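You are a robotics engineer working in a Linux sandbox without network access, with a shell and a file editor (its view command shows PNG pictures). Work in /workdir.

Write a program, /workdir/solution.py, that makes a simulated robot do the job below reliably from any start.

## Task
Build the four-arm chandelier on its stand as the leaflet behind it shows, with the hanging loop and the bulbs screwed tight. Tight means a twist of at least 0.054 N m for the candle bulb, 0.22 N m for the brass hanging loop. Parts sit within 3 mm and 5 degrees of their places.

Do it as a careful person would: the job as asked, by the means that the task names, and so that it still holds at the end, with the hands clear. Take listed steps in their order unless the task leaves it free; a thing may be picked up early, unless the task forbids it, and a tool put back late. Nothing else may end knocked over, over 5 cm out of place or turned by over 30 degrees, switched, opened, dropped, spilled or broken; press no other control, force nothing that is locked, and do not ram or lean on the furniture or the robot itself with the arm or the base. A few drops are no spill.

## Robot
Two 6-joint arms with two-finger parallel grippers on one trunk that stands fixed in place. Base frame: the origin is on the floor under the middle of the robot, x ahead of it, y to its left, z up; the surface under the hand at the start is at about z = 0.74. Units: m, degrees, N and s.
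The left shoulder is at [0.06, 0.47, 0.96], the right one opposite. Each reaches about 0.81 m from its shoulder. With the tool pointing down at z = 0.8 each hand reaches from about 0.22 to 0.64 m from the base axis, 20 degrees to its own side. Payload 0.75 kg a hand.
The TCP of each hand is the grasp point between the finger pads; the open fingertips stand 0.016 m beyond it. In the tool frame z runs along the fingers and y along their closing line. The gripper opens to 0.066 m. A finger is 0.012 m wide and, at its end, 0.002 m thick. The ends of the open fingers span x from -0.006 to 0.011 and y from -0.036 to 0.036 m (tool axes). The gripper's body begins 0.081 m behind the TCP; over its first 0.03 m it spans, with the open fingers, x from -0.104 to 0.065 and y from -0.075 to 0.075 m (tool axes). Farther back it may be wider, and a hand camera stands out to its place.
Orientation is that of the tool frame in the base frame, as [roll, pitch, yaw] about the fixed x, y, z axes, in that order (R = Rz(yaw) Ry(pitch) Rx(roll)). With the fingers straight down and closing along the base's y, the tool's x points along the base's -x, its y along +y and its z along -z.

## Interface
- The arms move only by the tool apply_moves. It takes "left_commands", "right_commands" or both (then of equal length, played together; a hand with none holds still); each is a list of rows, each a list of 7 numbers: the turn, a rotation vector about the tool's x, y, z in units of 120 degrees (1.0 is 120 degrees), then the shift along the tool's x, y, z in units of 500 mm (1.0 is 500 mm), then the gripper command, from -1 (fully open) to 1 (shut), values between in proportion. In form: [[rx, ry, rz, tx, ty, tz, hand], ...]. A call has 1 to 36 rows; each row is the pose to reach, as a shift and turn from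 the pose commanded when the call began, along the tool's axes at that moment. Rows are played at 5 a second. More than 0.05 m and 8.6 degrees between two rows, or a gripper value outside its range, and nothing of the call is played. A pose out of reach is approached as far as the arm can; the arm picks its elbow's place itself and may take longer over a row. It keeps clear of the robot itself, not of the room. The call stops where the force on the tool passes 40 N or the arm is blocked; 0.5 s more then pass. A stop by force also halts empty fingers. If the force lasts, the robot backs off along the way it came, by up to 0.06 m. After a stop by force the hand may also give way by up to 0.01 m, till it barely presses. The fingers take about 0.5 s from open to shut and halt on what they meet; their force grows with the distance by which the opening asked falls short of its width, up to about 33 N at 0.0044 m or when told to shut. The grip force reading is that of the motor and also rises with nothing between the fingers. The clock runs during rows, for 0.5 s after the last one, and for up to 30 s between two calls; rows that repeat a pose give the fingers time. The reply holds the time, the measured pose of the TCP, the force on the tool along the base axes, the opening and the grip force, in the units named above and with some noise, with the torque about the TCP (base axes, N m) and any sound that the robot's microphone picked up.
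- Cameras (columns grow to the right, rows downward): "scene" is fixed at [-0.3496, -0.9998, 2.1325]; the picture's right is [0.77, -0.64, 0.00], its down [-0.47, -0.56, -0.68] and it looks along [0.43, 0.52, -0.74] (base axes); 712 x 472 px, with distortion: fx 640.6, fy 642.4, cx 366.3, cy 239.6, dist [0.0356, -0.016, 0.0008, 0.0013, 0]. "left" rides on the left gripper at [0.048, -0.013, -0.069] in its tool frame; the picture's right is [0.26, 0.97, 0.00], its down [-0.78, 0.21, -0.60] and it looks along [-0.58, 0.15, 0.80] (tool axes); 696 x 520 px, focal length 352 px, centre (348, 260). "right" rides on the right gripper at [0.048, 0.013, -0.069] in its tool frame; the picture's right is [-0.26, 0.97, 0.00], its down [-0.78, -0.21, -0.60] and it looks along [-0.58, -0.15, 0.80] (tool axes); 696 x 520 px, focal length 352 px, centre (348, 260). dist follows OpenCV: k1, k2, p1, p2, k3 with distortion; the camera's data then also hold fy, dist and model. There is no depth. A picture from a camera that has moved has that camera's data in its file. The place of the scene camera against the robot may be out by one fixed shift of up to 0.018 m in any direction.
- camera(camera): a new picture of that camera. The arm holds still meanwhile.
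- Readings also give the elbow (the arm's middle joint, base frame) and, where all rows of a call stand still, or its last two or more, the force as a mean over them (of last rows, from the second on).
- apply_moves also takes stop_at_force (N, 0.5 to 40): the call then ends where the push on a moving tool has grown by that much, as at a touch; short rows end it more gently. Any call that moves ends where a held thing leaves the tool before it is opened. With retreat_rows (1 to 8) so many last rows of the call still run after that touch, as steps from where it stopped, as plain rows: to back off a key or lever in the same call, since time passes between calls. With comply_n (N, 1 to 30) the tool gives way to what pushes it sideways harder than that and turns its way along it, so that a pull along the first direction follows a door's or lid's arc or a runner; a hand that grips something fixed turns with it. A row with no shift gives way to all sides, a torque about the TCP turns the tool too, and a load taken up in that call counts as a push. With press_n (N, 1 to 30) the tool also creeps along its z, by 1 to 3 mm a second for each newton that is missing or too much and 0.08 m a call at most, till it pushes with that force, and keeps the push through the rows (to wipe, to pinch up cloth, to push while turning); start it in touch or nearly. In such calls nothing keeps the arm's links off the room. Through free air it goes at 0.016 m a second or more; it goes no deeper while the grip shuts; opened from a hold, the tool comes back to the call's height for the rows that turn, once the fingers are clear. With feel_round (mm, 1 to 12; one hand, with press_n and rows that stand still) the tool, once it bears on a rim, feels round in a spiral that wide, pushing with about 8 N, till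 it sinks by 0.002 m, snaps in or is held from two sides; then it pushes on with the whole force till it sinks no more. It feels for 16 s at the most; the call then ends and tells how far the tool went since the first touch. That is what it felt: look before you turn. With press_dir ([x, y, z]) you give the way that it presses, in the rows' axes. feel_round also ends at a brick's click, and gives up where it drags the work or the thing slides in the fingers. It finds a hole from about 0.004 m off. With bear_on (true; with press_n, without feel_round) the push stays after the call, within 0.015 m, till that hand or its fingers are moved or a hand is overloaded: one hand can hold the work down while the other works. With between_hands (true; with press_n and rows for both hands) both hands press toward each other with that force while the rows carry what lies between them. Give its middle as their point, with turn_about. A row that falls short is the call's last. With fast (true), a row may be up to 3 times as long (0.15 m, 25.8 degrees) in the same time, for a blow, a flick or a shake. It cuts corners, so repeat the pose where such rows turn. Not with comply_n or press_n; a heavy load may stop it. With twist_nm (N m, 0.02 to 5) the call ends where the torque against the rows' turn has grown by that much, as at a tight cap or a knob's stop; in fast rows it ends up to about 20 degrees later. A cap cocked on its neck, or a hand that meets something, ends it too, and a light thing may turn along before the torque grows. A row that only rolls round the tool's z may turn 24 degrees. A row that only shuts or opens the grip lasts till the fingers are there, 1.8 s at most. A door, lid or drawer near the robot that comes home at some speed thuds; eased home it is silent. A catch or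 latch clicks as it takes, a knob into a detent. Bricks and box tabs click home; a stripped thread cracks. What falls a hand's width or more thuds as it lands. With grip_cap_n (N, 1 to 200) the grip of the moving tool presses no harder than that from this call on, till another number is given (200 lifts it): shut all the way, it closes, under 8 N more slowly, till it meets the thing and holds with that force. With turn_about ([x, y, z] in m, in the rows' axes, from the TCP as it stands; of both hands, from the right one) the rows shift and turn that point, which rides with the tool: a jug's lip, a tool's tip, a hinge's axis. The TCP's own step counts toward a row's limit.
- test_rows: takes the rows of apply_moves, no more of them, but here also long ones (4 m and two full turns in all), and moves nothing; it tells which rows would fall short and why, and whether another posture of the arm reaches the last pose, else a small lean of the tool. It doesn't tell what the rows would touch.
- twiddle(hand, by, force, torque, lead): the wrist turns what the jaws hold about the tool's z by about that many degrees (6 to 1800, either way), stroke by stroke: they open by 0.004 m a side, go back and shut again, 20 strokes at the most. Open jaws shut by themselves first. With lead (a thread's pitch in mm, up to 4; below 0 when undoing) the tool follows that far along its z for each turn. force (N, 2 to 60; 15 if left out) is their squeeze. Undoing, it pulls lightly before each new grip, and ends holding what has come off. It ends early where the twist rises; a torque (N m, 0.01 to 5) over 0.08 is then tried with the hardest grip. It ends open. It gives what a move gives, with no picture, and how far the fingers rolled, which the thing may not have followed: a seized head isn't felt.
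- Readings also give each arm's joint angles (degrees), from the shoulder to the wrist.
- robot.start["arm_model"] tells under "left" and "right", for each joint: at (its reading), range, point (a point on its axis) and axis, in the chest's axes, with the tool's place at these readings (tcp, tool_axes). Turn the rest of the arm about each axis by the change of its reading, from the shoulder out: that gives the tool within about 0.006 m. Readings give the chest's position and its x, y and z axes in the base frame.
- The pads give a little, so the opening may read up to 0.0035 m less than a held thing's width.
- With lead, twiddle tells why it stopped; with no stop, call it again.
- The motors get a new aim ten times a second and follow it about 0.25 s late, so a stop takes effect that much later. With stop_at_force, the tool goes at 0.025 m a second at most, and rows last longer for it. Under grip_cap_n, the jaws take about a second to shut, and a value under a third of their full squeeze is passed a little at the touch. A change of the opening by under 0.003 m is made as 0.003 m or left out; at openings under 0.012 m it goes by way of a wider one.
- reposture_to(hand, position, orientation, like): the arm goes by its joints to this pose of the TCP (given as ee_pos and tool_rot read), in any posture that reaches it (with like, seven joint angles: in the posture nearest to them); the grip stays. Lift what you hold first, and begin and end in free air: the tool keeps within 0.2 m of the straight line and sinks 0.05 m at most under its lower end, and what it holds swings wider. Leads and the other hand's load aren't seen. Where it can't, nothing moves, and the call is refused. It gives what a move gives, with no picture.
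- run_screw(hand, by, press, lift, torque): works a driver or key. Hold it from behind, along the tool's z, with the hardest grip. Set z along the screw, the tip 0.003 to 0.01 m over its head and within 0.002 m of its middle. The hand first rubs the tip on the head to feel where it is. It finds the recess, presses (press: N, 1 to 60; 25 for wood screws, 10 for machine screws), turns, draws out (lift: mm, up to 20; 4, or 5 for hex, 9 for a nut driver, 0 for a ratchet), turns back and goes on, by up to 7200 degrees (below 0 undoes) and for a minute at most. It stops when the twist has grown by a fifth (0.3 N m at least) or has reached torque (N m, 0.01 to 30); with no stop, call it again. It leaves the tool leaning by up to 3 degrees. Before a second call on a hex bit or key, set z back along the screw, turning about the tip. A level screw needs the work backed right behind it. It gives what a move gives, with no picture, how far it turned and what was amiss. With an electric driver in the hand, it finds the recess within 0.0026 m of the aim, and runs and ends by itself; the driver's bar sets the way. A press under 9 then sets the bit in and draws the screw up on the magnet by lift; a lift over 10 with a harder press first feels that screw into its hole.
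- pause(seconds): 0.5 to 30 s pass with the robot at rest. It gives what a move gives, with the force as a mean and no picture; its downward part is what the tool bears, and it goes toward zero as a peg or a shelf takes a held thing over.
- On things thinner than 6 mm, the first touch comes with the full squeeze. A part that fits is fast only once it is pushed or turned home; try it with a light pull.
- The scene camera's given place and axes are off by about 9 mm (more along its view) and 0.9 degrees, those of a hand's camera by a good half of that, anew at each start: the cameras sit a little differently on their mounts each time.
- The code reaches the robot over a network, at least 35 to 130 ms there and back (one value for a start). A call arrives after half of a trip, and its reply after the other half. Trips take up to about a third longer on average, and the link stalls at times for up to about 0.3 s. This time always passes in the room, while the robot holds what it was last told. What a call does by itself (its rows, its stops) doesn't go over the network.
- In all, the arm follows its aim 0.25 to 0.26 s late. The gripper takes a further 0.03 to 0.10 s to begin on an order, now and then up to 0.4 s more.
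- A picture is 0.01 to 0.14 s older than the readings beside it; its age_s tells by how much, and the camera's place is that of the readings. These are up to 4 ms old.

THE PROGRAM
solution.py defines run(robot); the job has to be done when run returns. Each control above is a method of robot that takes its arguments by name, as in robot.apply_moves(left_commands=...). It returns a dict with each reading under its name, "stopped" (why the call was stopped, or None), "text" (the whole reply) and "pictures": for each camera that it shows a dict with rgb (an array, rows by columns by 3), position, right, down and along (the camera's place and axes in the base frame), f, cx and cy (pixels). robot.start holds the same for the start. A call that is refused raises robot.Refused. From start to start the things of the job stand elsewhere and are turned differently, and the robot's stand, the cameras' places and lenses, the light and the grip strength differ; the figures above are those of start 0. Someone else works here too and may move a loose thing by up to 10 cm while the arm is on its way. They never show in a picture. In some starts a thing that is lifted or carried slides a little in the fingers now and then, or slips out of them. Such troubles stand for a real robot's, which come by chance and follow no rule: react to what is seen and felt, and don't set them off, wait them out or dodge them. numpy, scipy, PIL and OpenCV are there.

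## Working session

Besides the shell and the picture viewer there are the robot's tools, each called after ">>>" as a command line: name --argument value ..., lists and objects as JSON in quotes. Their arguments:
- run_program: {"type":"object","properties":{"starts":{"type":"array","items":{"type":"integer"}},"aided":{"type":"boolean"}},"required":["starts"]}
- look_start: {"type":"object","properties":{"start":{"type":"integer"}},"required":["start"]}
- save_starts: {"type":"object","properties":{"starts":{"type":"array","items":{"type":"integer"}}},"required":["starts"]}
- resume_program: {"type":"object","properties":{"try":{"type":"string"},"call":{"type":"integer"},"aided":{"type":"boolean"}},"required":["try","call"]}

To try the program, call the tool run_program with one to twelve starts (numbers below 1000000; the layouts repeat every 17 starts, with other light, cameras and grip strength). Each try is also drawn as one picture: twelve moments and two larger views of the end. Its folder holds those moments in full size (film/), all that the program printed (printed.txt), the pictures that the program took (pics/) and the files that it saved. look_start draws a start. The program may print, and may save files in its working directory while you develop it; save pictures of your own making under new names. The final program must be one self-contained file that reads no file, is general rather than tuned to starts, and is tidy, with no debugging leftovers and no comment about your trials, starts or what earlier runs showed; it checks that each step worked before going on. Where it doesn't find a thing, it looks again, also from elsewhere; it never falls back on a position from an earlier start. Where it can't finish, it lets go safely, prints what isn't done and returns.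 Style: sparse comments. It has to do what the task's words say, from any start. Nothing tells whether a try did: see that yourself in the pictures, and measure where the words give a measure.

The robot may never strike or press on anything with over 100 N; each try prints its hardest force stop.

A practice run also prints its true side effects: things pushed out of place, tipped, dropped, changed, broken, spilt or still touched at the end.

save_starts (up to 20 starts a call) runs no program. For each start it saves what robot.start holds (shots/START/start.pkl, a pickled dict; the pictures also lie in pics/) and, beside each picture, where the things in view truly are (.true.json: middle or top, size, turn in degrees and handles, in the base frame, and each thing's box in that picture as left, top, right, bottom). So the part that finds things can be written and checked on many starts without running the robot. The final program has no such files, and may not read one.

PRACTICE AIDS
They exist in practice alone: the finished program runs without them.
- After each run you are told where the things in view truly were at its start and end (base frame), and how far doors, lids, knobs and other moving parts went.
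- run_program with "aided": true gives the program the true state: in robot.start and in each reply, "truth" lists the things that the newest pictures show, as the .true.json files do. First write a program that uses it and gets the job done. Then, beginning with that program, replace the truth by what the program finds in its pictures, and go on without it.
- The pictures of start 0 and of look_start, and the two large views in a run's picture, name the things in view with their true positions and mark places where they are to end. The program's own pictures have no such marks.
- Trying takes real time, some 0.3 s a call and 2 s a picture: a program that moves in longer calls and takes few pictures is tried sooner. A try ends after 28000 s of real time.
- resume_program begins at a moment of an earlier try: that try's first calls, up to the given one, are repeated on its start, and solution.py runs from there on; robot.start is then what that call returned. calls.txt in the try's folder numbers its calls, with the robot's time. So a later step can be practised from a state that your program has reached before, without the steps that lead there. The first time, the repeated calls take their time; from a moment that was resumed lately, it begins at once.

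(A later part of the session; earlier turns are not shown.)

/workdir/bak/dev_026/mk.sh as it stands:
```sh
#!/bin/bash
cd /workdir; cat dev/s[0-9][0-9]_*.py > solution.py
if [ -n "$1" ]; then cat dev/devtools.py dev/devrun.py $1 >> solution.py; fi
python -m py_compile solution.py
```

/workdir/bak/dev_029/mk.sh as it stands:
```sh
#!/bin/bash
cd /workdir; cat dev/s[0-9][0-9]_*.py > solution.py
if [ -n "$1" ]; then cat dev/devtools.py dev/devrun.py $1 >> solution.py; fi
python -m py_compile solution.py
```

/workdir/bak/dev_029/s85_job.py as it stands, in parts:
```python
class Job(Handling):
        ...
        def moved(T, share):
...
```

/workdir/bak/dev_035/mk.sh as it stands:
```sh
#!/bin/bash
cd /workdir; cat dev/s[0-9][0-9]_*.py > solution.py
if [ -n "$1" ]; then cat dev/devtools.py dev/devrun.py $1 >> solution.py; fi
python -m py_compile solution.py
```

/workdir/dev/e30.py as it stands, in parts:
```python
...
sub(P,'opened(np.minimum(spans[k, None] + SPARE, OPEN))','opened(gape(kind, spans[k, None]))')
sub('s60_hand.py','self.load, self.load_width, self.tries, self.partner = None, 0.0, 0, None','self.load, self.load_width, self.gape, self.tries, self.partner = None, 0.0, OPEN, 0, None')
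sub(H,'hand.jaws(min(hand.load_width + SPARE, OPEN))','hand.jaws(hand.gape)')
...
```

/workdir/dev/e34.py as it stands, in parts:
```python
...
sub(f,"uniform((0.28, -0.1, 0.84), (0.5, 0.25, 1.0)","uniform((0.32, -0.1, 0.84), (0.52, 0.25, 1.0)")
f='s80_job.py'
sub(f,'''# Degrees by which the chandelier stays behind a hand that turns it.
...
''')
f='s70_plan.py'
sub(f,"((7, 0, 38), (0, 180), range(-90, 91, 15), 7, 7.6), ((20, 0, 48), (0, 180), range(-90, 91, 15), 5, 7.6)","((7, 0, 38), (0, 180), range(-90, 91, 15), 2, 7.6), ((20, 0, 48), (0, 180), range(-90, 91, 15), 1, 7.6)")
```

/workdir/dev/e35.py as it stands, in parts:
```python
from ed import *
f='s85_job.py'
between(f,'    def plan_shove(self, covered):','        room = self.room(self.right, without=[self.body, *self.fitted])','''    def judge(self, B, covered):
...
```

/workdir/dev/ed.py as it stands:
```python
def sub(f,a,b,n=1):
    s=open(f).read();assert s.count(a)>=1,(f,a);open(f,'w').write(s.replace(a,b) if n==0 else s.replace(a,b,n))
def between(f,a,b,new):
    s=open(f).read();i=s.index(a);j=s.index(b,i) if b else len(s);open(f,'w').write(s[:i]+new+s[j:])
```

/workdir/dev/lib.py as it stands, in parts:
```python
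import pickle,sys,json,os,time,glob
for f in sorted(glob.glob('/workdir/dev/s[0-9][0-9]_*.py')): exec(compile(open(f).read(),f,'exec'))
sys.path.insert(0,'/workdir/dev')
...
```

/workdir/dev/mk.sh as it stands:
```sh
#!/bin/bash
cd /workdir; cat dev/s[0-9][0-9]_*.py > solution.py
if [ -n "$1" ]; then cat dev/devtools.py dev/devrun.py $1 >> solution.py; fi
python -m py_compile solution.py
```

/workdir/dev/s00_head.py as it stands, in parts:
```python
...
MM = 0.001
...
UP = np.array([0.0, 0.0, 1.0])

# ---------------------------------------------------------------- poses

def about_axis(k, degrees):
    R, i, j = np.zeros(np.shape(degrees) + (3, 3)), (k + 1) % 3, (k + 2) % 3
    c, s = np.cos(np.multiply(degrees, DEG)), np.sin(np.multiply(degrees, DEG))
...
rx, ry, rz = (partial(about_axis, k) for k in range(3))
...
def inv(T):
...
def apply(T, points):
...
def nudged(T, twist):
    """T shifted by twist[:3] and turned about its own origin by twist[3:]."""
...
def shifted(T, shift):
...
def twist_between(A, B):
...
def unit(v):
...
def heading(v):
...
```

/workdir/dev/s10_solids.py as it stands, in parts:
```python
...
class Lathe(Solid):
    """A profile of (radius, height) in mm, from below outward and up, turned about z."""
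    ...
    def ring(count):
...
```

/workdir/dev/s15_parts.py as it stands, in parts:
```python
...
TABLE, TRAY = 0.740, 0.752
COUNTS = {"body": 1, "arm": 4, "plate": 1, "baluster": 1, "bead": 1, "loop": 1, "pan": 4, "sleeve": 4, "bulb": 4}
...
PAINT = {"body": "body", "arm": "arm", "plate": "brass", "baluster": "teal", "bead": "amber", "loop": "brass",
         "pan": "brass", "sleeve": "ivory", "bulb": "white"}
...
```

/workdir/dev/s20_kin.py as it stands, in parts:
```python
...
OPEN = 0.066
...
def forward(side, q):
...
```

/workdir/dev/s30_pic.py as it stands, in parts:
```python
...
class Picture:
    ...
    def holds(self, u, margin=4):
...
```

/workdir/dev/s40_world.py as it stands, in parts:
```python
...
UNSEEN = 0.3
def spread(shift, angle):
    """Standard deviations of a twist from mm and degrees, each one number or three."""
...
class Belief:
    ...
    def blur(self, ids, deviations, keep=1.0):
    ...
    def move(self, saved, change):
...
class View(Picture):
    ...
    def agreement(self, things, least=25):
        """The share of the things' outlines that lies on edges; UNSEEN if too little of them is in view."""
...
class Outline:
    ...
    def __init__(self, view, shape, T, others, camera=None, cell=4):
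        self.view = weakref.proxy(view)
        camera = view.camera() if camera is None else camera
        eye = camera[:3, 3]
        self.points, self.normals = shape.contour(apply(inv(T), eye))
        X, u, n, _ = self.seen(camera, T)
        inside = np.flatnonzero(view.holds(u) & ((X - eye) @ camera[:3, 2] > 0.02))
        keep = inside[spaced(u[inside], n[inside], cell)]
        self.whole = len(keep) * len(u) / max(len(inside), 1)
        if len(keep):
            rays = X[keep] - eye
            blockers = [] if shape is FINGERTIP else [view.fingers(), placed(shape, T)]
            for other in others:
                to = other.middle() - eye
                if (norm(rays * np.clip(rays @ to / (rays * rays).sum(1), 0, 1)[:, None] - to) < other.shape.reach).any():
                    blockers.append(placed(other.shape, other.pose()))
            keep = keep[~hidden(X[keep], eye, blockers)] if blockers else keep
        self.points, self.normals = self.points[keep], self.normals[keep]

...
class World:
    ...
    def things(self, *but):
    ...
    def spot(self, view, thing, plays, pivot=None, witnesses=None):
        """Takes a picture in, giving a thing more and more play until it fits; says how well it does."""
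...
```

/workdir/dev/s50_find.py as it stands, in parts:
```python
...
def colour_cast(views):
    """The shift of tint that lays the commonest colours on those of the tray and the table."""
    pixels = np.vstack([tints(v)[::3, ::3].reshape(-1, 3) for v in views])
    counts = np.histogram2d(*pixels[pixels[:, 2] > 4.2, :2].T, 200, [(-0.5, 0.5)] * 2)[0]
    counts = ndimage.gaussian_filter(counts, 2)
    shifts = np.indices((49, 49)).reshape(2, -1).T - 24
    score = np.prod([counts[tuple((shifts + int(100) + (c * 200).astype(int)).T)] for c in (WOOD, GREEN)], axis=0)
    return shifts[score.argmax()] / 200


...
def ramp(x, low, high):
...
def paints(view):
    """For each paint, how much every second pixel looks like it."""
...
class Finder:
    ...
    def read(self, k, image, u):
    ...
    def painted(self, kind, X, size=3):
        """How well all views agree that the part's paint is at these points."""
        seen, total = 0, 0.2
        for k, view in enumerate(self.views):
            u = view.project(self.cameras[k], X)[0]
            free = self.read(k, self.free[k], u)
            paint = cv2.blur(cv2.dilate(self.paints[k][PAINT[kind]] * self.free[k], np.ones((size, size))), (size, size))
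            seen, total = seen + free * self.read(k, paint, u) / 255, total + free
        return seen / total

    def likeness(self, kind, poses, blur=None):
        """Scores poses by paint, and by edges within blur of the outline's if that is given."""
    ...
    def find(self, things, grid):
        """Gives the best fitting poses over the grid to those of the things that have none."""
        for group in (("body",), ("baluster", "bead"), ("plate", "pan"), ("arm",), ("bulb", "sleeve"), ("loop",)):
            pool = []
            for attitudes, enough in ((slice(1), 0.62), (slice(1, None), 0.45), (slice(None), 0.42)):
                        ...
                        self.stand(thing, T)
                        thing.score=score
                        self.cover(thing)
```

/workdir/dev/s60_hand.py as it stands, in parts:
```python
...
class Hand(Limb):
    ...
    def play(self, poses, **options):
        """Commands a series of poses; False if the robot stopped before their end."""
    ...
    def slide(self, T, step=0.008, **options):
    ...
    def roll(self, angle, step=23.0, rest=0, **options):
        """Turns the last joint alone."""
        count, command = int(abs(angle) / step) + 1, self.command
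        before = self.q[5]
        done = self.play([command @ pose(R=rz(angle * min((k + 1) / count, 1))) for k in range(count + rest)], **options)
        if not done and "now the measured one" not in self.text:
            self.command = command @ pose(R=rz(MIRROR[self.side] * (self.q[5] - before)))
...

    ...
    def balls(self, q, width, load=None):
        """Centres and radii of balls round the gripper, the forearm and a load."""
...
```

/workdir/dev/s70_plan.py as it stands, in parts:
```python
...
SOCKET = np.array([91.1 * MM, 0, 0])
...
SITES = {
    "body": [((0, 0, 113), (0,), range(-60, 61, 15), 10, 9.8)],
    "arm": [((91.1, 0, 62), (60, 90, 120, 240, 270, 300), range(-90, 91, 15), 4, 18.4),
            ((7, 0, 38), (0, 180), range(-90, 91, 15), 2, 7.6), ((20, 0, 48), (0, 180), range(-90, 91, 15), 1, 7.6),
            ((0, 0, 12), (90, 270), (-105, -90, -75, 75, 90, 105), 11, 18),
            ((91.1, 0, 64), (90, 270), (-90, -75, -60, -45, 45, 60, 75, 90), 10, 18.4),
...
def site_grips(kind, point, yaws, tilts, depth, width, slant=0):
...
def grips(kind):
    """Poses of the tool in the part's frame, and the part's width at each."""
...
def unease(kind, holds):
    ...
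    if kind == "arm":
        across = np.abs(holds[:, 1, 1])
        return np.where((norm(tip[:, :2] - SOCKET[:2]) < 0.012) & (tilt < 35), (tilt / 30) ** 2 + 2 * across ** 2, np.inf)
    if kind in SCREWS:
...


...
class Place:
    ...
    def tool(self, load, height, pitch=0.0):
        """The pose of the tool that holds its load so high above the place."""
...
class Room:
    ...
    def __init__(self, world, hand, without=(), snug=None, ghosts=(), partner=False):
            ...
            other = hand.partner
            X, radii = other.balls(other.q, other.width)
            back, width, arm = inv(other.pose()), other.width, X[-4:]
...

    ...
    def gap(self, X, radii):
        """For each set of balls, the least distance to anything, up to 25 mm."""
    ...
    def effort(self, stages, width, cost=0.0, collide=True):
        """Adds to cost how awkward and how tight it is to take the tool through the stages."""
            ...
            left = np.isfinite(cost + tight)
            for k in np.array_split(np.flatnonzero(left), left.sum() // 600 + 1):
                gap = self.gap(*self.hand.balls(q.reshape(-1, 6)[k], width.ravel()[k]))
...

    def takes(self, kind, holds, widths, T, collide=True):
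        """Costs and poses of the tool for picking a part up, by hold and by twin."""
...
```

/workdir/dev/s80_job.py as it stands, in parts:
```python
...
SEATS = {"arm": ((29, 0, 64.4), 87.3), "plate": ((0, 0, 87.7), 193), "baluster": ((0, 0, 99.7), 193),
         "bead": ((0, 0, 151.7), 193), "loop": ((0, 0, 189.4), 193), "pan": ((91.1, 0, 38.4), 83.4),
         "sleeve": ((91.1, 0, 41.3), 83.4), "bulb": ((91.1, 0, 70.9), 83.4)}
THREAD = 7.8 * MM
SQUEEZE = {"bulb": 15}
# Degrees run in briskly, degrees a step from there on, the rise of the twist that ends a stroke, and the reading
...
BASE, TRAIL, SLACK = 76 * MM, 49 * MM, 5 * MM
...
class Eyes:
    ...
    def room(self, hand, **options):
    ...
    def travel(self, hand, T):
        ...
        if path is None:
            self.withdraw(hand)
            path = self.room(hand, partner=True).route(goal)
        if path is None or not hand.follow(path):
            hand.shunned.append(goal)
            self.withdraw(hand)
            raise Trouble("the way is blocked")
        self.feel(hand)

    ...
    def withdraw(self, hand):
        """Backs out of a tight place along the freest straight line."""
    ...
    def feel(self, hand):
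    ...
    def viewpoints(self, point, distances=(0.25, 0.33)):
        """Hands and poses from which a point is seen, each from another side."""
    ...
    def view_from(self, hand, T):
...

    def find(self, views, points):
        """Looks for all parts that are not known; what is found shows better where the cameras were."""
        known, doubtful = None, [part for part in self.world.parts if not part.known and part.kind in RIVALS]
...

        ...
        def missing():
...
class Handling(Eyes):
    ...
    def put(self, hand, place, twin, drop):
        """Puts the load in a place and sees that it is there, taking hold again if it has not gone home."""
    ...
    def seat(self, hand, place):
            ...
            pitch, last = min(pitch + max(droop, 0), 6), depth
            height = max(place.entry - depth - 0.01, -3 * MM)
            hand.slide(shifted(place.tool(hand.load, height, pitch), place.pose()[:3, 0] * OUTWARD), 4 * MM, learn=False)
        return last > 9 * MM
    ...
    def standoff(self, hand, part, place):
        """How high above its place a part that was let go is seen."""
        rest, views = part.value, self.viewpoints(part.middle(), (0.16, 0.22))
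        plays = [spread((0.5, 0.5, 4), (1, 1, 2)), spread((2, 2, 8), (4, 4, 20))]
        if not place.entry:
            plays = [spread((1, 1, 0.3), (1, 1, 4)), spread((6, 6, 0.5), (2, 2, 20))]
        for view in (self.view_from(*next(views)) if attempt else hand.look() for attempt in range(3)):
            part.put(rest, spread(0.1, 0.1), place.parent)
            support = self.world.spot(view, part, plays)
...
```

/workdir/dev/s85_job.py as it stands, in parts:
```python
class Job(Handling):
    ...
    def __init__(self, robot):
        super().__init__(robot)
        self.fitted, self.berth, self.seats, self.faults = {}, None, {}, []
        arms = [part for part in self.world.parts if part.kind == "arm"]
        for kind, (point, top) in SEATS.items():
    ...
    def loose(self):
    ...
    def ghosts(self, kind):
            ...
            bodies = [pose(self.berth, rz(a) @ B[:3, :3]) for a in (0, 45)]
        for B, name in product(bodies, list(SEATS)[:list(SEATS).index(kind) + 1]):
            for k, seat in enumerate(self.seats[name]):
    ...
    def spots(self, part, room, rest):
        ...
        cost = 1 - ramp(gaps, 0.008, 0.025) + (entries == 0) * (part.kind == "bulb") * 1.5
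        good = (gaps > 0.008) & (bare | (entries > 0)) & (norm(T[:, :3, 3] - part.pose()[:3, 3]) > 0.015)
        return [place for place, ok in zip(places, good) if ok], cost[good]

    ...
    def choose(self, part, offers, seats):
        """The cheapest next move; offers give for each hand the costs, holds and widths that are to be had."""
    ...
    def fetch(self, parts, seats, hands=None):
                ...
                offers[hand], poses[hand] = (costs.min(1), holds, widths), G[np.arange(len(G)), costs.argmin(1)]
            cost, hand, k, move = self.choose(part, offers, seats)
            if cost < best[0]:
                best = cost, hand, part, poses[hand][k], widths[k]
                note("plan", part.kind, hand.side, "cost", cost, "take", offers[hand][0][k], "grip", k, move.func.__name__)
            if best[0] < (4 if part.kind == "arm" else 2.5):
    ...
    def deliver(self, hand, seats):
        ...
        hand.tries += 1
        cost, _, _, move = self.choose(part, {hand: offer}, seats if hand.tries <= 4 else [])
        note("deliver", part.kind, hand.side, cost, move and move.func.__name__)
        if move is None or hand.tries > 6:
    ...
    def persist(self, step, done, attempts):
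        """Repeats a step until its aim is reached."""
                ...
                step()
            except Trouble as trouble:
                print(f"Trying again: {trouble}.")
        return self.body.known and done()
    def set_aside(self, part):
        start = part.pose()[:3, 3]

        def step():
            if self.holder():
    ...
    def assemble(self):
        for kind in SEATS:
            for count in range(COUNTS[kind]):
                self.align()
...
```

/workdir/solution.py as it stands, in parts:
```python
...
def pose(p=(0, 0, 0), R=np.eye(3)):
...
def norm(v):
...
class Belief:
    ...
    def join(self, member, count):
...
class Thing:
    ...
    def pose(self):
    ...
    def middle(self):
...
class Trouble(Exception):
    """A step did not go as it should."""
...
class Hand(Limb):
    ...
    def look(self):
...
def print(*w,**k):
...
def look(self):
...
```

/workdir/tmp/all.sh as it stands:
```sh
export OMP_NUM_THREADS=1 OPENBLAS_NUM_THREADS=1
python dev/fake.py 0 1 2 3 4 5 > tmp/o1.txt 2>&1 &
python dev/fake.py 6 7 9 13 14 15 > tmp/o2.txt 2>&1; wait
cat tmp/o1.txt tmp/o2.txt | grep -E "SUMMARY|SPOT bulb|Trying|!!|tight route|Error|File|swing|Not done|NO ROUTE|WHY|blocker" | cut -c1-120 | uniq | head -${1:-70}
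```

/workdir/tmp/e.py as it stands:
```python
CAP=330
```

```bash
cd /workdir/dev && cp -r /workdir/dev /workdir/bak/dev_035b 2>/dev/null; cat > /tmp/e1.py <<'E'
from ed import *
sub('s80_job.py','''            hand.shunned.append(goal)
            self.withdraw(hand)
            raise Trouble("the way is blocked")''','''            self.withdraw(hand)
            self.feel(hand)
            hand.shunned.append(goal)
            raise Trouble("the way is blocked")''')
sub('s80_job.py','''        rest, views = part.value, self.viewpoints(part.middle(), (0.16, 0.22))
''','''        rest = part.value
''')
sub('s80_job.py','''        for view in (self.view_from(*next(views)) if attempt else hand.look() for attempt in range(3)):
''','''        for view in self.glances(hand, part.middle()):
''')
sub('s80_job.py','''    def find(self, views, points):
''','''    def glances(self, hand, point):
        """A picture from where the hand is, then two of a point from other sides."""
        yield hand.look()
        for option in islice(self.viewpoints(point, (0.16, 0.22)), 2):
            yield self.view_from(*option)

    def find(self, views, points):
''')
sub('s85_job.py','''        self.fitted, self.berth, self.seats, self.faults = {}, None, {}, []
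''','''        self.fitted, self.seats, self.faults = {}, {}, []
        self.berth, self.vacated = None, np.zeros(3)
''')
sub('s85_job.py','''        good = (gaps > 0.008) & (bare | (entries > 0)) & (norm(T[:, :3, 3] - part.pose()[:3, 3]) > 0.015)
''','''        elsewhere = (norm(T[:, :3, 3] - part.pose()[:3, 3]) > 0.015) & (norm(T[:, :3, 3] - self.vacated) > 0.012)
        good = (gaps > 0.008) & (bare | (entries > 0)) & elsewhere
''')
sub('s85_job.py','''        start = part.pose()[:3, 3]

        def step():''','''        self.vacated = start = part.pose()[:3, 3]

        def step():''')
sub('s85_job.py','''                except Trouble as trouble:
                    print(f"While clearing away: {trouble}.")''','''                except (Trouble, hand.robot.Refused) as trouble:
                    print(f"While clearing away: {trouble}.")''')
sub('s50_find.py','shifts + int(100) + ','shifts + 100 + ')
E
python /tmp/e1.py 2>&1 || (cp /tmp/e1.py ./_e1.py && python _e1.py; rm _e1.py)
cat > final.py <<'E'
"""dev: writes the tidy solution.py"""
import ast,glob,re,sys
src=''.join(open(f).read() for f in sorted(glob.glob('/workdir/dev/s[0-9][0-9]_*.py')))
lines=src.split('\n');drop=set()
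for node in ast.walk(ast.parse(src)):
    call=isinstance(node,ast.Expr) and isinstance(node.value,ast.Call) and getattr(node.value.func,'id','')=='note'
    if call or isinstance(node,ast.FunctionDef) and node.name=='note': drop|=set(range(node.lineno-1,node.end_lineno))
src='\n'.join(l for k,l in enumerate(lines) if k not in drop and 'DEBUG' not in l and 'thing.score=' not in l)
src=re.sub(r'\n{4,}','\n\n\n',src)
src=re.sub(r'\n+# -{20,} (.*)\n+',lambda m:'\n\n\n# '+'-'*64+' '+m.group(1)+'\n\n',src)
out=sys.argv[1] if len(sys.argv)>1 else '/workdir/solution.py'
open(out,'w').write(src)
tree=ast.parse(src)
names=[n.id for n in ast.walk(tree) if isinstance(n,ast.Name) and isinstance(n.ctx,ast.Load)]
attrs=[n.attr for n in ast.walk(tree) if isinstance(n,ast.Attribute) and isinstance(n.ctx,ast.Load)]
for n in ast.walk(tree):
    if isinstance(n,(ast.Import,ast.ImportFrom)):
        for a in n.names:
            if (a.asname or a.name) not in names: print('unused import',a.name)
    if isinstance(n,(ast.FunctionDef,ast.ClassDef)) and n.name not in names+attrs and not n.name.startswith('__'): print('unused def',n.name)
    if isinstance(n,ast.Attribute) and isinstance(n.ctx,ast.Store) and n.attr not in attrs: print('unused attr',n.attr,n.lineno)
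    if isinstance(n,ast.FunctionDef):
        loads={x.id for x in ast.walk(n) if isinstance(x,ast.Name) and isinstance(x.ctx,ast.Load)}
        for x in ast.walk(n):
            v=x.id if isinstance(x,ast.Name) and isinstance(x.ctx,ast.Store) else x.arg if isinstance(x,ast.arg) else None
            if v and v not in loads and v not in('_','self'): print('unused var',n.name,v,x.lineno)
for n in tree.body:
    if isinstance(n,ast.Assign):
        for x in ast.walk(n):
            if isinstance(x,ast.Name) and isinstance(x.ctx,ast.Store) and x.id not in names: print('unused global',x.id)
L=src.split('\n');print(len(L),'lines')
for k,l in enumerate(L):
    if len(l)>120: print(k+1,len(l),l.strip()[:200])
E
python final.py /workdir/tmp/final.py; grep -c vacated s85_job.py
```

```text
Traceback (most recent call last):
  File "/tmp/e1.py", line 1, in <module>
    from ed import *
ModuleNotFoundError: No module named 'ed'
unused def run
unused var __init__ radii 1468
unused var fetch move 2179
unused var deliver cost 2192
unused attr whole 687
2501 lines
433 125 self.gap_maps = np.array([cv2.convertScaleAbs(cv2.distanceTransform(b.astype(np.uint8), cv2.DIST_L2, 3), alpha=4)
693 122 if (norm(rays * np.clip(rays @ to / (rays * rays).sum(1), 0, 1)[:, None] - to) < other.shape.reach).any():
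916 122 white = ramp(-np.abs(red - 0.01), -0.08, -0.05) * ramp(-np.abs(yellow - 0.06), -0.18, -0.13) * ramp(light, -0.6, -0.3)
1030 121 paint = cv2.blur(cv2.dilate(self.paints[k][PAINT[kind]] * self.free[k], np.ones((size, size))), (size, size))
1050 122 sums[:2, shown] += weight * np.mean([free * self.read(k, self.paints[k][PAINT[kind]], u) / 255, free], axis=2)
1085 127 poses = [self.grounded(kind, tilts @ rz(yaw) @ R, grid[chosen]) for (chosen, tilts, R), yaw in product(attitudes, yaws)
1105 123 outlines = [(Outline(v, SHAPES[kind], T, self.world.things(), c), c) for v, c in zip(self.views, self.cameras)]
1116 122 bore = self.painted(kind, apply(T, Lathe.ring(12) * 7.6 * MM + UP * (11 if kind == "plate" else 1.5) * MM), 1)
1151 126 scores = np.concatenate([self.likeness(kind, T, 2.2 * MM) for T in np.array_split(poses, len(poses) // 2000 + 1)])
1173 122 thing.put(pose((*T[:2, 3], ground), rz(heading(T[:, 0]))), spread((1.5, 1.5, 0.6 * loose), (loose, loose, 2)))
1329 121 done = self.play([command @ pose(R=rz(angle * min((k + 1) / count, 1))) for k in range(count + rest)], **options)
1342 121 self.mount = nudged(self.mount, twist_between(self.mount, inv(forward(self.side, self.q)) @ camera) / self.looks)
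1374 122 "sleeve": [((0, 0, 27), (0,), range(-90, 91, 15), 7, 27.1), ((0, 0, 19), (0,), (-75, -60, -45, 45, 60, 75), 10, 27.1),
1391 121 return tuple(np.array(column) for column in zip(*[grip for site in SITES[kind] for grip in site_grips(kind, *site)]))
1416 122 return np.where((norm(tip[:, :2] - SOCKET[:2]) < 0.012) & (tilt < 35), (tilt / 30) ** 2 + 2 * across ** 2, np.inf)
1489 121 k = np.flatnonzero((high[1] > a[1]) & (low[1] < b[1]) & (low[2] < b[2]) & (high[0] > a[0]) & (low[0] < b[0]))
1542 126 bends = rng.normal(size=(2, 14 if size else 1, 1, 6)) * [0.45, 0.45, 0.6, 0.4, 0.5, 0.4] + [0, -1, 0.5, 0, 0.4, 0]
1657 126 ways = unit(np.array([-T[:3, 2], UP - T[:3, 2], UP, inward / 2 - T[:3, 2], inward + UP, inward, -T[:3, 0], T[:3, 0]]))
1681 121 costs.append(room.effort([T], OPEN, blocked + 3 * distance + 2 * norm(T[:, :3, 3] - hand.pose()[:3, 3])))
1757 126 plays = [spread(1, 1.5), spread(4, 5)] if giver else [spread((1.5, 1.5, 0), (0, 0, 2)), spread((8, 8, 0), (0, 0, 10))]
1819 125 plays = [spread((0.4, 0.05, 0.4), (0.2, 0.8, 0.6)), spread((3, 0.3, 4), (1, 8, 5)), spread((4, 0.5, 5), (8, 30, 25))]
1832 124 witnesses = [part for part in self.world.things() if part.kind == "arm" and part.parent is self.body] or [self.body]
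1834 121 return view.agreement(witnesses) > 0.45 or self.world.spot(view, self.body, plays, witnesses=witnesses) >= UNSEEN
1952 121 hand.slide(shifted(place.tool(hand.load, height, pitch), place.pose()[:3, 0] * OUTWARD), 4 * MM, learn=False)
1961 131 support = self.world.spot(hand.look(), part, [spread((1, 0.3, 1.5), (3, 3, 2)), spread((3, 1, 4), (8, 8, 6))], np.zeros(3))
2029 125 free = all(hand.roll(span, pace, twist_nm=rise) for span, pace in ((fast, 20), (angle - fast, step)) if span > 1)
2133 129 rough = np.concatenate([costs(k, False)[0].min((0, 2)) for k in np.array_split(range(len(spots)), len(spots) // 10 + 1)])
2134 124 rough += 2 * (1 - ramp(norm(centres - (self.body.pose()[:3, 3] if self.berth is None else self.berth)), 0.14, 0.24))
2261 123 self.persist(step, lambda: part.known and part.parent is self.tray and norm(part.pose()[:3, 3] - start) > 0.012, 5)
2283 121 cost = np.where(pegs.gap(goals[:, None] + Lathe.ring(60) * (BASE + 5 * MM) + UP * 5 * MM, 2 * MM) > 0, 0, np.inf)
2401 123 self.body.put(pose((*(move @ B)[:2, 3], TRAY), rz(heading(move[:, 0]) + heading(B[:, 0]))), spread((3, 3, 1), 0.5))
2424 122 others = [other for other in self.loose() if list(SEATS).index(other.kind) < list(SEATS).index(part.kind)]
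2425 126 costs = [self.room(hand, without=others, snug=[part], ghosts=ghosts).takes(part.kind, *grips(part.kind), T)[0]
2435 126 gaps = {other: norm(other.middle() - part.middle()) for other in self.loose() if other.kind not in (part.kind, "arm")}
2489 134 self.faults += [f"{COUNTS[kind] - self.count(kind)} x {kind} not fitted" for kind in SEATS if self.count(kind) < COUNTS[kind]]
3
```

```bash
cd /workdir/dev && grep -n "\.whole" *.py ../tmp/*.py | head -5; cat > _e.py <<'E'
from ed import *
sub('s40_world.py','''        self.whole = len(keep) * len(u) / max(len(inside), 1)
''','')
sub('s70_plan.py','X, radii = other.balls(other.q, other.width)','X = other.balls(other.q, other.width)[0]')
sub('s85_job.py','cost, hand, k, move = self.choose(part, offers, seats)','cost, hand, k, _ = self.choose(part, offers, seats)')
sub('s85_job.py',', "grip", k, move.func.__name__)',', "grip", k, _.func.__name__)')
sub('s85_job.py','cost, _, _, move = self.choose(part, {hand: offer}, seats if hand.tries <= 4 else [])','move = self.choose(part, {hand: offer}, seats if hand.tries <= 4 else [])[-1]')
sub('s85_job.py','hand.side, cost, move and','hand.side, move and')
# long lines
sub('s30_pic.py','''            self.gap_maps = np.array([cv2.convertScaleAbs(cv2.distanceTransform(b.astype(np.uint8), cv2.DIST_L2, 3), alpha=4)
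                                      for b in blanks])''','''            distances = (cv2.distanceTransform(blank.astype(np.uint8), cv2.DIST_L2, 3) for blank in blanks)
            self.gap_maps = np.array([cv2.convertScaleAbs(d, alpha=4) for d in distances])''')
sub('s40_world.py','''                if (norm(rays * np.clip(rays @ to / (rays * rays).sum(1), 0, 1)[:, None] - to) < other.shape.reach).any():
''','''                nearest = rays * np.clip(rays @ to / (rays * rays).sum(1), 0, 1)[:, None]
                if (norm(nearest - to) < other.shape.reach).any():
''')
sub('s50_find.py','''    white = ramp(-np.abs(red - 0.01), -0.08, -0.05) * ramp(-np.abs(yellow - 0.06), -0.18, -0.13) * ramp(light, -0.6, -0.3)
''','''    grey = ramp(-np.abs(red - 0.01), -0.08, -0.05) * ramp(-np.abs(yellow - 0.06), -0.18, -0.13)
    white = grey * ramp(light, -0.6, -0.3)
''')
sub('s50_find.py','''            paint = cv2.blur(cv2.dilate(self.paints[k][PAINT[kind]] * self.free[k], np.ones((size, size))), (size, size))
''','''            paint = cv2.dilate(self.paints[k][PAINT[kind]] * self.free[k], np.ones((size, size)))
            paint = cv2.blur(paint, (size, size))
''')
sub('s50_find.py','''            free = self.read(k, self.free[k], u)
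            sums[:2, shown] += weight * np.mean([free * self.read(k, self.paints[k][PAINT[kind]], u) / 255, free], axis=2)
''','''            free, paint = self.read(k, self.free[k], u), self.read(k, self.paints[k][PAINT[kind]], u)
            sums[:2, shown] += weight * np.mean([free * paint / 255, free], axis=2)
''')
sub('s50_find.py','''grid[chosen]) for (chosen, tilts, R), yaw in product(attitudes, yaws)
                 if chosen.any()]''','''grid[chosen])
                 for (chosen, tilts, R), yaw in product(attitudes, yaws) if chosen.any()]''')
sub('s50_find.py','''self.world.things(), c), c) for v, c in zip(self.views, self.cameras)]''','''self.world.things(), c), c)
                        for v, c in zip(self.views, self.cameras)]''')
sub('s50_find.py','''            bore = self.painted(kind, apply(T, Lathe.ring(12) * 7.6 * MM + UP * (11 if kind == "plate" else 1.5) * MM), 1)
''','''            ring = Lathe.ring(12) * 7.6 * MM + UP * (11 if kind == "plate" else 1.5) * MM
            bore = self.painted(kind, apply(T, ring), 1)
''')
sub('s50_find.py','''            scores = np.concatenate([self.likeness(kind, T, 2.2 * MM) for T in np.array_split(poses, len(poses) // 2000 + 1)])
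''','''            scores = np.concatenate([self.likeness(kind, T, 2.2 * MM) for T in batches(poses, 2000)])
''')
sub('s50_find.py','np.array_split(poses, len(poses) // 2000 + 1)','batches(poses, 2000)')
sub('s70_plan.py','np.array_split(np.flatnonzero(left), left.sum() // 600 + 1)','batches(np.flatnonzero(left), 600)')
sub('s85_job.py','np.array_split(range(len(spots)), len(spots) // 10 + 1)','batches(range(len(spots)), 10)')
sub('s00_head.py','''

# ---------------------------------------------------------------- poses
''','''

def batches(items, size):
    return np.array_split(items, len(items) // size + 1)


# ---------------------------------------------------------------- poses
''')
sub('s50_find.py','''            thing.put(pose((*T[:2, 3], ground), rz(heading(T[:, 0]))), spread((1.5, 1.5, 0.6 * loose), (loose, loose, 2)))
''','''            standing = pose((*T[:2, 3], ground), rz(heading(T[:, 0])))
            thing.put(standing, spread((1.5, 1.5, 0.6 * loose), (loose, loose, 2)))
''')
sub('s60_hand.py','''        count, command = int(abs(angle) / step) + 1, self.command
        before = self.q[5]
        done = self.play([command @ pose(R=rz(angle * min((k + 1) / count, 1))) for k in range(count + rest)], **options)
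''','''        count, command, before = int(abs(angle) / step) + 1, self.command, self.q[5]
        poses = [command @ pose(R=rz(angle * min((k + 1) / count, 1))) for k in range(count + rest)]
        done = self.play(poses, **options)
''')
sub('s60_hand.py','''        self.mount = nudged(self.mount, twist_between(self.mount, inv(forward(self.side, self.q)) @ camera) / self.looks)
''','''        mount = inv(forward(self.side, self.q)) @ camera
        self.mount = nudged(self.mount, twist_between(self.mount, mount) / self.looks)
''')
sub('s70_plan.py','''7, 27.1), ((0, 0, 19), (0,), (-75, -60, -45, 45, 60, 75), 10, 27.1),
''','''7, 27.1),
               ((0, 0, 19), (0,), (-75, -60, -45, 45, 60, 75), 10, 27.1),
''')
sub('s70_plan.py','''    return tuple(np.array(column) for column in zip(*[grip for site in SITES[kind] for grip in site_grips(kind, *site)]))
''','''    holds, widths = zip(*[grip for site in SITES[kind] for grip in site_grips(kind, *site)])
    return np.array(holds), np.array(widths)
''')
sub('s70_plan.py','''        across = np.abs(holds[:, 1, 1])
        return np.where((norm(tip[:, :2] - SOCKET[:2]) < 0.012) & (tilt < 35), (tilt''','''        across, by_socket = np.abs(holds[:, 1, 1]), norm(tip[:, :2] - SOCKET[:2]) < 0.012
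        return np.where(by_socket & (tilt < 35), (tilt''')
sub('s70_plan.py','''(low[1] < b[1]) & (low[2] < b[2]) & (high[0] > a[0]) & (low[0] < b[0]))''','''(low[1] < b[1]) & (low[2] < b[2])
                               & (high[0] > a[0]) & (low[0] < b[0]))''')
sub('s70_plan.py','''* [0.45, 0.45, 0.6, 0.4, 0.5, 0.4] + [0, -1, 0.5, 0, 0.4, 0]
''','''* [0.45, 0.45, 0.6, 0.4, 0.5, 0.4]
            bends += [0, -1, 0.5, 0, 0.4, 0]
''')
sub('s80_job.py','''        ways = unit(np.array([-T[:3, 2], UP - T[:3, 2], UP, inward / 2 - T[:3, 2], inward + UP, inward, -T[:3, 0], T[:3, 0]]))
''','''        back, aside = -T[:3, 2], T[:3, 0]
        ways = unit(np.array([back, UP + back, UP, inward / 2 + back, inward + UP, inward, -aside, aside]))
''')
sub('s80_job.py','''                costs.append(room.effort([T], OPEN, blocked + 3 * distance + 2 * norm(T[:, :3, 3] - hand.pose()[:3, 3])))
''','''                way = norm(T[:, :3, 3] - hand.pose()[:3, 3])
                costs.append(room.effort([T], OPEN, blocked + 3 * distance + 2 * way))
''')
sub('s80_job.py','''        plays = [spread(1, 1.5), spread(4, 5)] if giver else [spread((1.5, 1.5, 0), (0, 0, 2)), spread((8, 8, 0), (0, 0, 10))]
''','''        plays = [spread((1.5, 1.5, 0), (0, 0, 2)), spread((8, 8, 0), (0, 0, 10))]
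        if giver:
            plays = [spread(1, 1.5), spread(4, 5)]
''')
sub('s80_job.py','''spread((3, 0.3, 4), (1, 8, 5)), spread((4, 0.5, 5), (8, 30, 25))]''','''spread((3, 0.3, 4), (1, 8, 5)),
                 spread((4, 0.5, 5), (8, 30, 25))]''')
sub('s80_job.py','''        witnesses = [part for part in self.world.things() if part.kind == "arm" and part.parent is self.body] or [self.body]
''','''        arms = [part for part in self.world.things() if part.kind == "arm" and part.parent is self.body]
        witnesses = arms or [self.body]
''')
sub('s80_job.py','''        return view.agreement(witnesses) > 0.45 or self.world.spot(view, self.body, plays, witnesses=witnesses) >= UNSEEN
''','''        return (view.agreement(witnesses) > 0.45
                or self.world.spot(view, self.body, plays, witnesses=witnesses) >= UNSEEN)
''')
sub('s80_job.py','''            height = max(place.entry - depth - 0.01, -3 * MM)
            hand.slide(shifted(place.tool(hand.load, height, pitch), place.pose()''','''            lower = place.tool(hand.load, max(place.entry - depth - 0.01, -3 * MM), pitch)
            hand.slide(shifted(lower, place.pose()''')
sub('s80_job.py','''        support = self.world.spot(hand.look(), part, [spread((1, 0.3, 1.5), (3, 3, 2)), spread((3, 1, 4), (8, 8, 6))], np.zeros(3))
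''','''        plays = [spread((1, 0.3, 1.5), (3, 3, 2)), spread((3, 1, 4), (8, 8, 6))]
        support = self.world.spot(hand.look(), part, plays, np.zeros(3))
''')
sub('s80_job.py','''            free = all(hand.roll(span, pace, twist_nm=rise) for span, pace in ((fast, 20), (angle - fast, step)) if span > 1)
''','''            stretches = (fast, 20), (angle - fast, step)
            free = all(hand.roll(span, pace, twist_nm=rise) for span, pace in stretches if span > 1)
''')
sub('s85_job.py','''        rough += 2 * (1 - ramp(norm(centres - (self.body.pose()[:3, 3] if self.berth is None else self.berth)), 0.14, 0.24))
''','''        site = self.body.pose()[:3, 3] if self.berth is None else self.berth
        rough += 2 * (1 - ramp(norm(centres - site), 0.14, 0.24))
''')
sub('s85_job.py','''        self.persist(step, lambda: part.known and part.parent is self.tray and norm(part.pose()[:3, 3] - start) > 0.012, 5)
''','''        def moved():
            return part.known and part.parent is self.tray and norm(part.pose()[:3, 3] - start) > 0.012

        self.persist(step, moved, 5)
''')
sub('s85_job.py','''        cost = np.where(pegs.gap(goals[:, None] + Lathe.ring(60) * (BASE + 5 * MM) + UP * 5 * MM, 2 * MM) > 0, 0, np.inf)
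''','''        rims = goals[:, None] + Lathe.ring(60) * (BASE + 5 * MM) + UP * 5 * MM
        cost = np.where(pegs.gap(rims, 2 * MM) > 0, 0, np.inf)
''')
sub('s85_job.py','''        self.body.put(pose((*(move @ B)[:2, 3], TRAY), rz(heading(move[:, 0]) + heading(B[:, 0]))), spread((3, 3, 1), 0.5))
''','''        likely = pose((*(move @ B)[:2, 3], TRAY), rz(heading(move[:, 0]) + heading(B[:, 0])))
        self.body.put(likely, spread((3, 3, 1), 0.5))
''')
sub('s85_job.py','''                others = [other for other in self.loose() if list(SEATS).index(other.kind) < list(SEATS).index(part.kind)]
                costs = [self.room(hand, without=others, snug=[part], ghosts=ghosts).takes(part.kind, *grips(part.kind), T)[0]
                         for hand in self.hands]
''','''                earlier = [other for other in self.loose() if ORDER.index(other.kind) < ORDER.index(part.kind)]
                rooms = [self.room(hand, without=earlier, snug=[part], ghosts=ghosts) for hand in self.hands]
                costs = [room.takes(part.kind, *grips(part.kind), T)[0] for room in rooms]
''')
sub('s85_job.py','list(SEATS)[:list(SEATS).index(kind) + 1]','ORDER[:ORDER.index(kind) + 1]')
sub('s80_job.py','''THREAD = 7.8 * MM
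''','''ORDER = list(SEATS)
THREAD = 7.8 * MM
''')
sub('s85_job.py','''        gaps = {other: norm(other.middle() - part.middle()) for other in self.loose() if other.kind not in (part.kind, "arm")}
''','''        gaps = {other: norm(other.middle() - part.middle())
                for other in self.loose() if other.kind not in (part.kind, "arm")}
''')
sub('s85_job.py','''        self.faults += [f"{COUNTS[kind] - self.count(kind)} x {kind} not fitted" for kind in SEATS if self.count(kind) < COUNTS[kind]]
''','''        missing = {kind: COUNTS[kind] - self.count(kind) for kind in ORDER}
        self.faults += [f"{count} x {kind} not fitted" for kind, count in missing.items() if count]
''')
sub('s85_job.py','''        for kind in SEATS:
            for count in range''','''        for kind in ORDER:
            for count in range''')
E
python _e.py; rm _e.py; python final.py /workdir/tmp/final.py; grep -n "#" /workdir/tmp/final.py | grep -v -- "-------"; sed -n 1,30p /workdir/tmp/final.py
```

```text
s40_world.py:194:        self.whole = len(keep) * len(u) / max(len(inside), 1)
../tmp/final.py:687:        self.whole = len(keep) * len(u) / max(len(inside), 1)
unused def run
2533 lines
1369:# The point gripped, the turns about z and tilts of the tool, how far beyond the TCP the point lies, the width,
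1370:# and the slant of a bent tube there.
1598:# In the leaflet's order: where a part rests in the frame of the body or an arm, and the height of its guide's top.
1605:# Degrees run in briskly, degrees a step from there on, the rise of the twist that ends a stroke, and the reading
1606:# at which a part is tight with room for the wrist's friction.
1608:# An arm goes in with its socket high and against the outer wall of its slot: the other way round it wedges.
1610:# The radius of the stand, how far behind its middle it turns when dragged by an arm, and the play of that arm.
1612:# Places of the tool with their yaw and tilt, from which the whole tray and the table round it are seen.
"""Assembles the four-arm chandelier with two arms and their hand cameras."""
import weakref
from contextlib import suppress
from functools import cached_property, lru_cache, partial, reduce
from itertools import islice, product, zip_longest

import cv2
import numpy as np
from scipy import ndimage
from scipy.interpolate import CubicSpline
from scipy.optimize import minimize
from scipy.spatial import ConvexHull, cKDTree
from scipy.spatial.transform import Rotation

MM = 0.001
DEG = np.pi / 180
UP = np.array([0.0, 0.0, 1.0])


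def batches(items, size):
    return np.array_split(items, len(items) // size + 1)


# ---------------------------------------------------------------- poses

def about_axis(k, degrees):
    R, i, j = np.zeros(np.shape(degrees) + (3, 3)), (k + 1) % 3, (k + 2) % 3
    c, s = np.cos(np.multiply(degrees, DEG)), np.sin(np.multiply(degrees, DEG))
    R[..., k, k], R[..., i, i], R[..., j, j], R[..., j, i], R[..., i, j] = 1, c, c, s, -s
    return R
```

```bash
cd /workdir && export OMP_NUM_THREADS=1 OPENBLAS_NUM_THREADS=1; cat > tmp/undef.py <<'E'
import symtable,builtins,sys
src=open(sys.argv[1]).read();top=symtable.symtable(src,'s','exec')
G={s.get_name() for s in top.get_symbols() if s.is_assigned() or s.is_imported() or s.is_namespace()}
def walk(t):
    for s in t.get_symbols():
        if s.is_global() and s.is_referenced() and s.get_name() not in G and not hasattr(builtins,s.get_name()): print('undefined',t.get_name(),s.get_name())
        if t.get_type()=='function' and s.is_local() and s.get_name() in G: print('shadow',t.get_name(),s.get_name())
    for c in t.get_children(): walk(c)
walk(top)
E
python tmp/undef.py tmp/final.py; (timeout 400 bash tmp/all.sh 2>&1 | tail -25); echo "CAP=14" > tmp/e.py; dev/mk.sh tmp/e.py
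```

```text
shadow __init__ hidden
shadow ring a
shadow distance grid
shadow __init__ yaw
shadow genexpr a
shadow lookup a
shadow lookup near
shadow genexpr a
shadow tray_hint grid
shadow ramp x
shadow genexpr a
shadow guesses grid
shadow guesses yaw
shadow candidates grid
shadow find grid
shadow gripper_balls x
shadow site_grips yaw
shadow gap a
shadow puts rests
shadow puts turn
shadow survey yaw
shadow __init__ a
shadow ghosts a
shadow spots x
shadow genexpr a
shadow prepare x
SUMMARY 0 fitted 20 sim 974 calls 422 looks 157 relays 4 cpu 9
SUMMARY 1 fitted 20 sim 967 calls 422 looks 160 relays 4 cpu 10
SUMMARY 2 fitted 20 sim 1047 calls 457 looks 172 relays 7 cpu 12
SUMMARY 3 fitted 20 sim 969 calls 432 looks 164 relays 5 cpu 12
SUMMARY 4 fitted 20 sim 959 calls 421 looks 157 relays 4 cpu 9
SUMMARY 5 fitted 20 sim 977 calls 430 looks 165 relays 6 cpu 12
SUMMARY 6 fitted 20 sim 926 calls 409 looks 154 relays 4 cpu 9
SUMMARY 7 fitted 20 sim 1065 calls 462 looks 177 relays 6 cpu 18
Trying again: the other hand cannot take the arm.
SUMMARY 9 fitted 20 sim 1039 calls 456 looks 173 relays 7 cpu 13
SUMMARY 13 fitted 20 sim 925 calls 404 looks 153 relays 3 cpu 8
SUMMARY 14 fitted 20 sim 907 calls 400 looks 150 relays 3 cpu 10
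SUMMARY 15 fitted 20 sim 967 calls 423 looks 160 relays 4 cpu 9
```

>>> run_program --starts '[311]' --aided true

```text
start 311: the program ran to its end; ended at 94 s after 39 calls; force stops 0; side effects: ch arm0 is still touched; picture: runs/036_start311/film.png
truly, at the start (base frame, m): brass chandelier body middle [0.488, -0.07, 0.848], turned 161.0 degrees; curved brass arm middle [0.318, 0.249, 0.793], turned 113.0 degrees; brass drip pan middle [0.287, -0.476, 0.747], turned 152.0 degrees; ivory candle sleeve middle [0.342, -0.299, 0.772], turned -142.0 degrees; curved brass arm middle [0.406, 0.257, 0.793], turned -90.0 degrees; brass drip pan middle [0.405, -0.24, 0.759], turned -90.0 degrees; ivory candle sleeve middle [0.405, -0.32, 0.772], turned -90.0 degrees; curved brass arm middle [0.481, 0.257, 0.793], turned -90.0 degrees; brass drip pan middle [0.48, -0.24, 0.759], turned -90.0 degrees; ivory candle sleeve middle [0.506, -0.46, 0.76], turned 47.0 degrees; curved brass arm middle [0.554, 0.257, 0.793], turned -90.0 degrees; brass drip pan middle [0.576, -0.238, 0.759], turned 50.0 degrees; ivory candle sleeve middle [0.637, -0.336, 0.753], turned 90.0 degrees; brass clamping plate middle [0.347, -0.051, 0.758], turned 170.0 degrees; teal baluster middle [0.332, -0.13, 0.778], turned -88.0 degrees; amber bead middle [0.346, 0.058, 0.767], turned -103.0 degrees
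truly, at the end (base frame, m): brass chandelier body middle [0.488, -0.07, 0.848], turned 161.0 degrees; curved brass arm middle [0.33, 0.257, 0.825], turned -90.0 degrees; brass drip pan middle [0.287, -0.476, 0.747], turned 152.0 degrees; ivory candle sleeve middle [0.342, -0.299, 0.772], turned -142.0 degrees; curved brass arm middle [0.406, 0.257, 0.793], turned -90.0 degrees; brass drip pan middle [0.405, -0.24, 0.759], turned -90.0 degrees; ivory candle sleeve middle [0.405, -0.32, 0.772], turned -90.0 degrees; curved brass arm middle [0.481, 0.257, 0.793], turned -90.0 degrees; brass drip pan middle [0.48, -0.24, 0.759], turned -90.0 degrees; ivory candle sleeve middle [0.506, -0.46, 0.76], turned 47.0 degrees; brass drip pan middle [0.576, -0.238, 0.759], turned 50.0 degrees; ivory candle sleeve middle [0.637, -0.336, 0.753], turned 90.0 degrees; brass clamping plate middle [0.347, -0.051, 0.758], turned 170.0 degrees; teal baluster middle [0.332, -0.13, 0.778], turned -88.0 degrees; amber bead middle [0.346, 0.058, 0.767], turned -103.0 degrees; candle bulb middle [0.33, -0.39, 0.8], turned -90.0 degrees
```

```bash
cd /workdir/dev && sed -i -E 's/([^m_.a-z])grid\b/\1points/g' s50_find.py && grep -n "points" s50_find.py | cut -c1-170 && python final.py && cd .. && python tmp/undef.py solution.py | grep undefined; python -m py_compile solution.py && cp solution.py bak/final_037.py && cp -r dev bak/dev_037; grep -n "open(\|pickle\|truth\|note(" solution.py
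```

```text
32:    points = np.mgrid[-0.19:0.2:0.02, -0.47:0.48:0.02, 0:1].reshape(3, -1).T
33:    depth = (tray.shape.high[:2] - np.abs(points[:, :2])).min(1)
34:    X = apply(tray.pose(), points[depth < 0.06])
73:    """Edge points, their normals and points within the outline, as seen from one side."""
159:        """How well all views agree that the part's paint is at these points."""
195:    def grounded(self, kind, turns, points):
196:        """Poses with the part's core over these points and its lowest point on the tray or the table."""
197:        poses = np.tile(np.eye(4), (len(points), 1, 1))
198:        poses[:, :3, :3], poses[:, :3, 3] = turns, points - turns @ (np.array(CORE[kind]) * MM)
204:    def guesses(self, kind, rest, points):
206:        points = points + UP * (self.world.ground(points) + core - points[:, 2])[:, None]
207:        paint = self.painted(kind, points)
208:        points = points[np.argsort(-paint)[:min((paint > 0.45).sum(), 1200)]]
211:        inside, outward = self.world.tray_edge(points)
212:        brink, level = np.abs(inside) < SHAPES[kind].reach, np.ones(len(points), bool)
220:        poses = [self.grounded(kind, tilts @ rz(yaw) @ R, points[chosen])
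264:            X = apply(poses, slots.points)
283:    def candidates(self, kind, attitudes, points, count):
287:            poses = self.guesses(kind, rest, points)
317:    def find(self, things, points):
318:        """Gives the best fitting poses over the points to those of the things that have none."""
324:                    pool += self.candidates(kind, attitudes, points, len(missing) + 3)
unused def run
2533 lines
```

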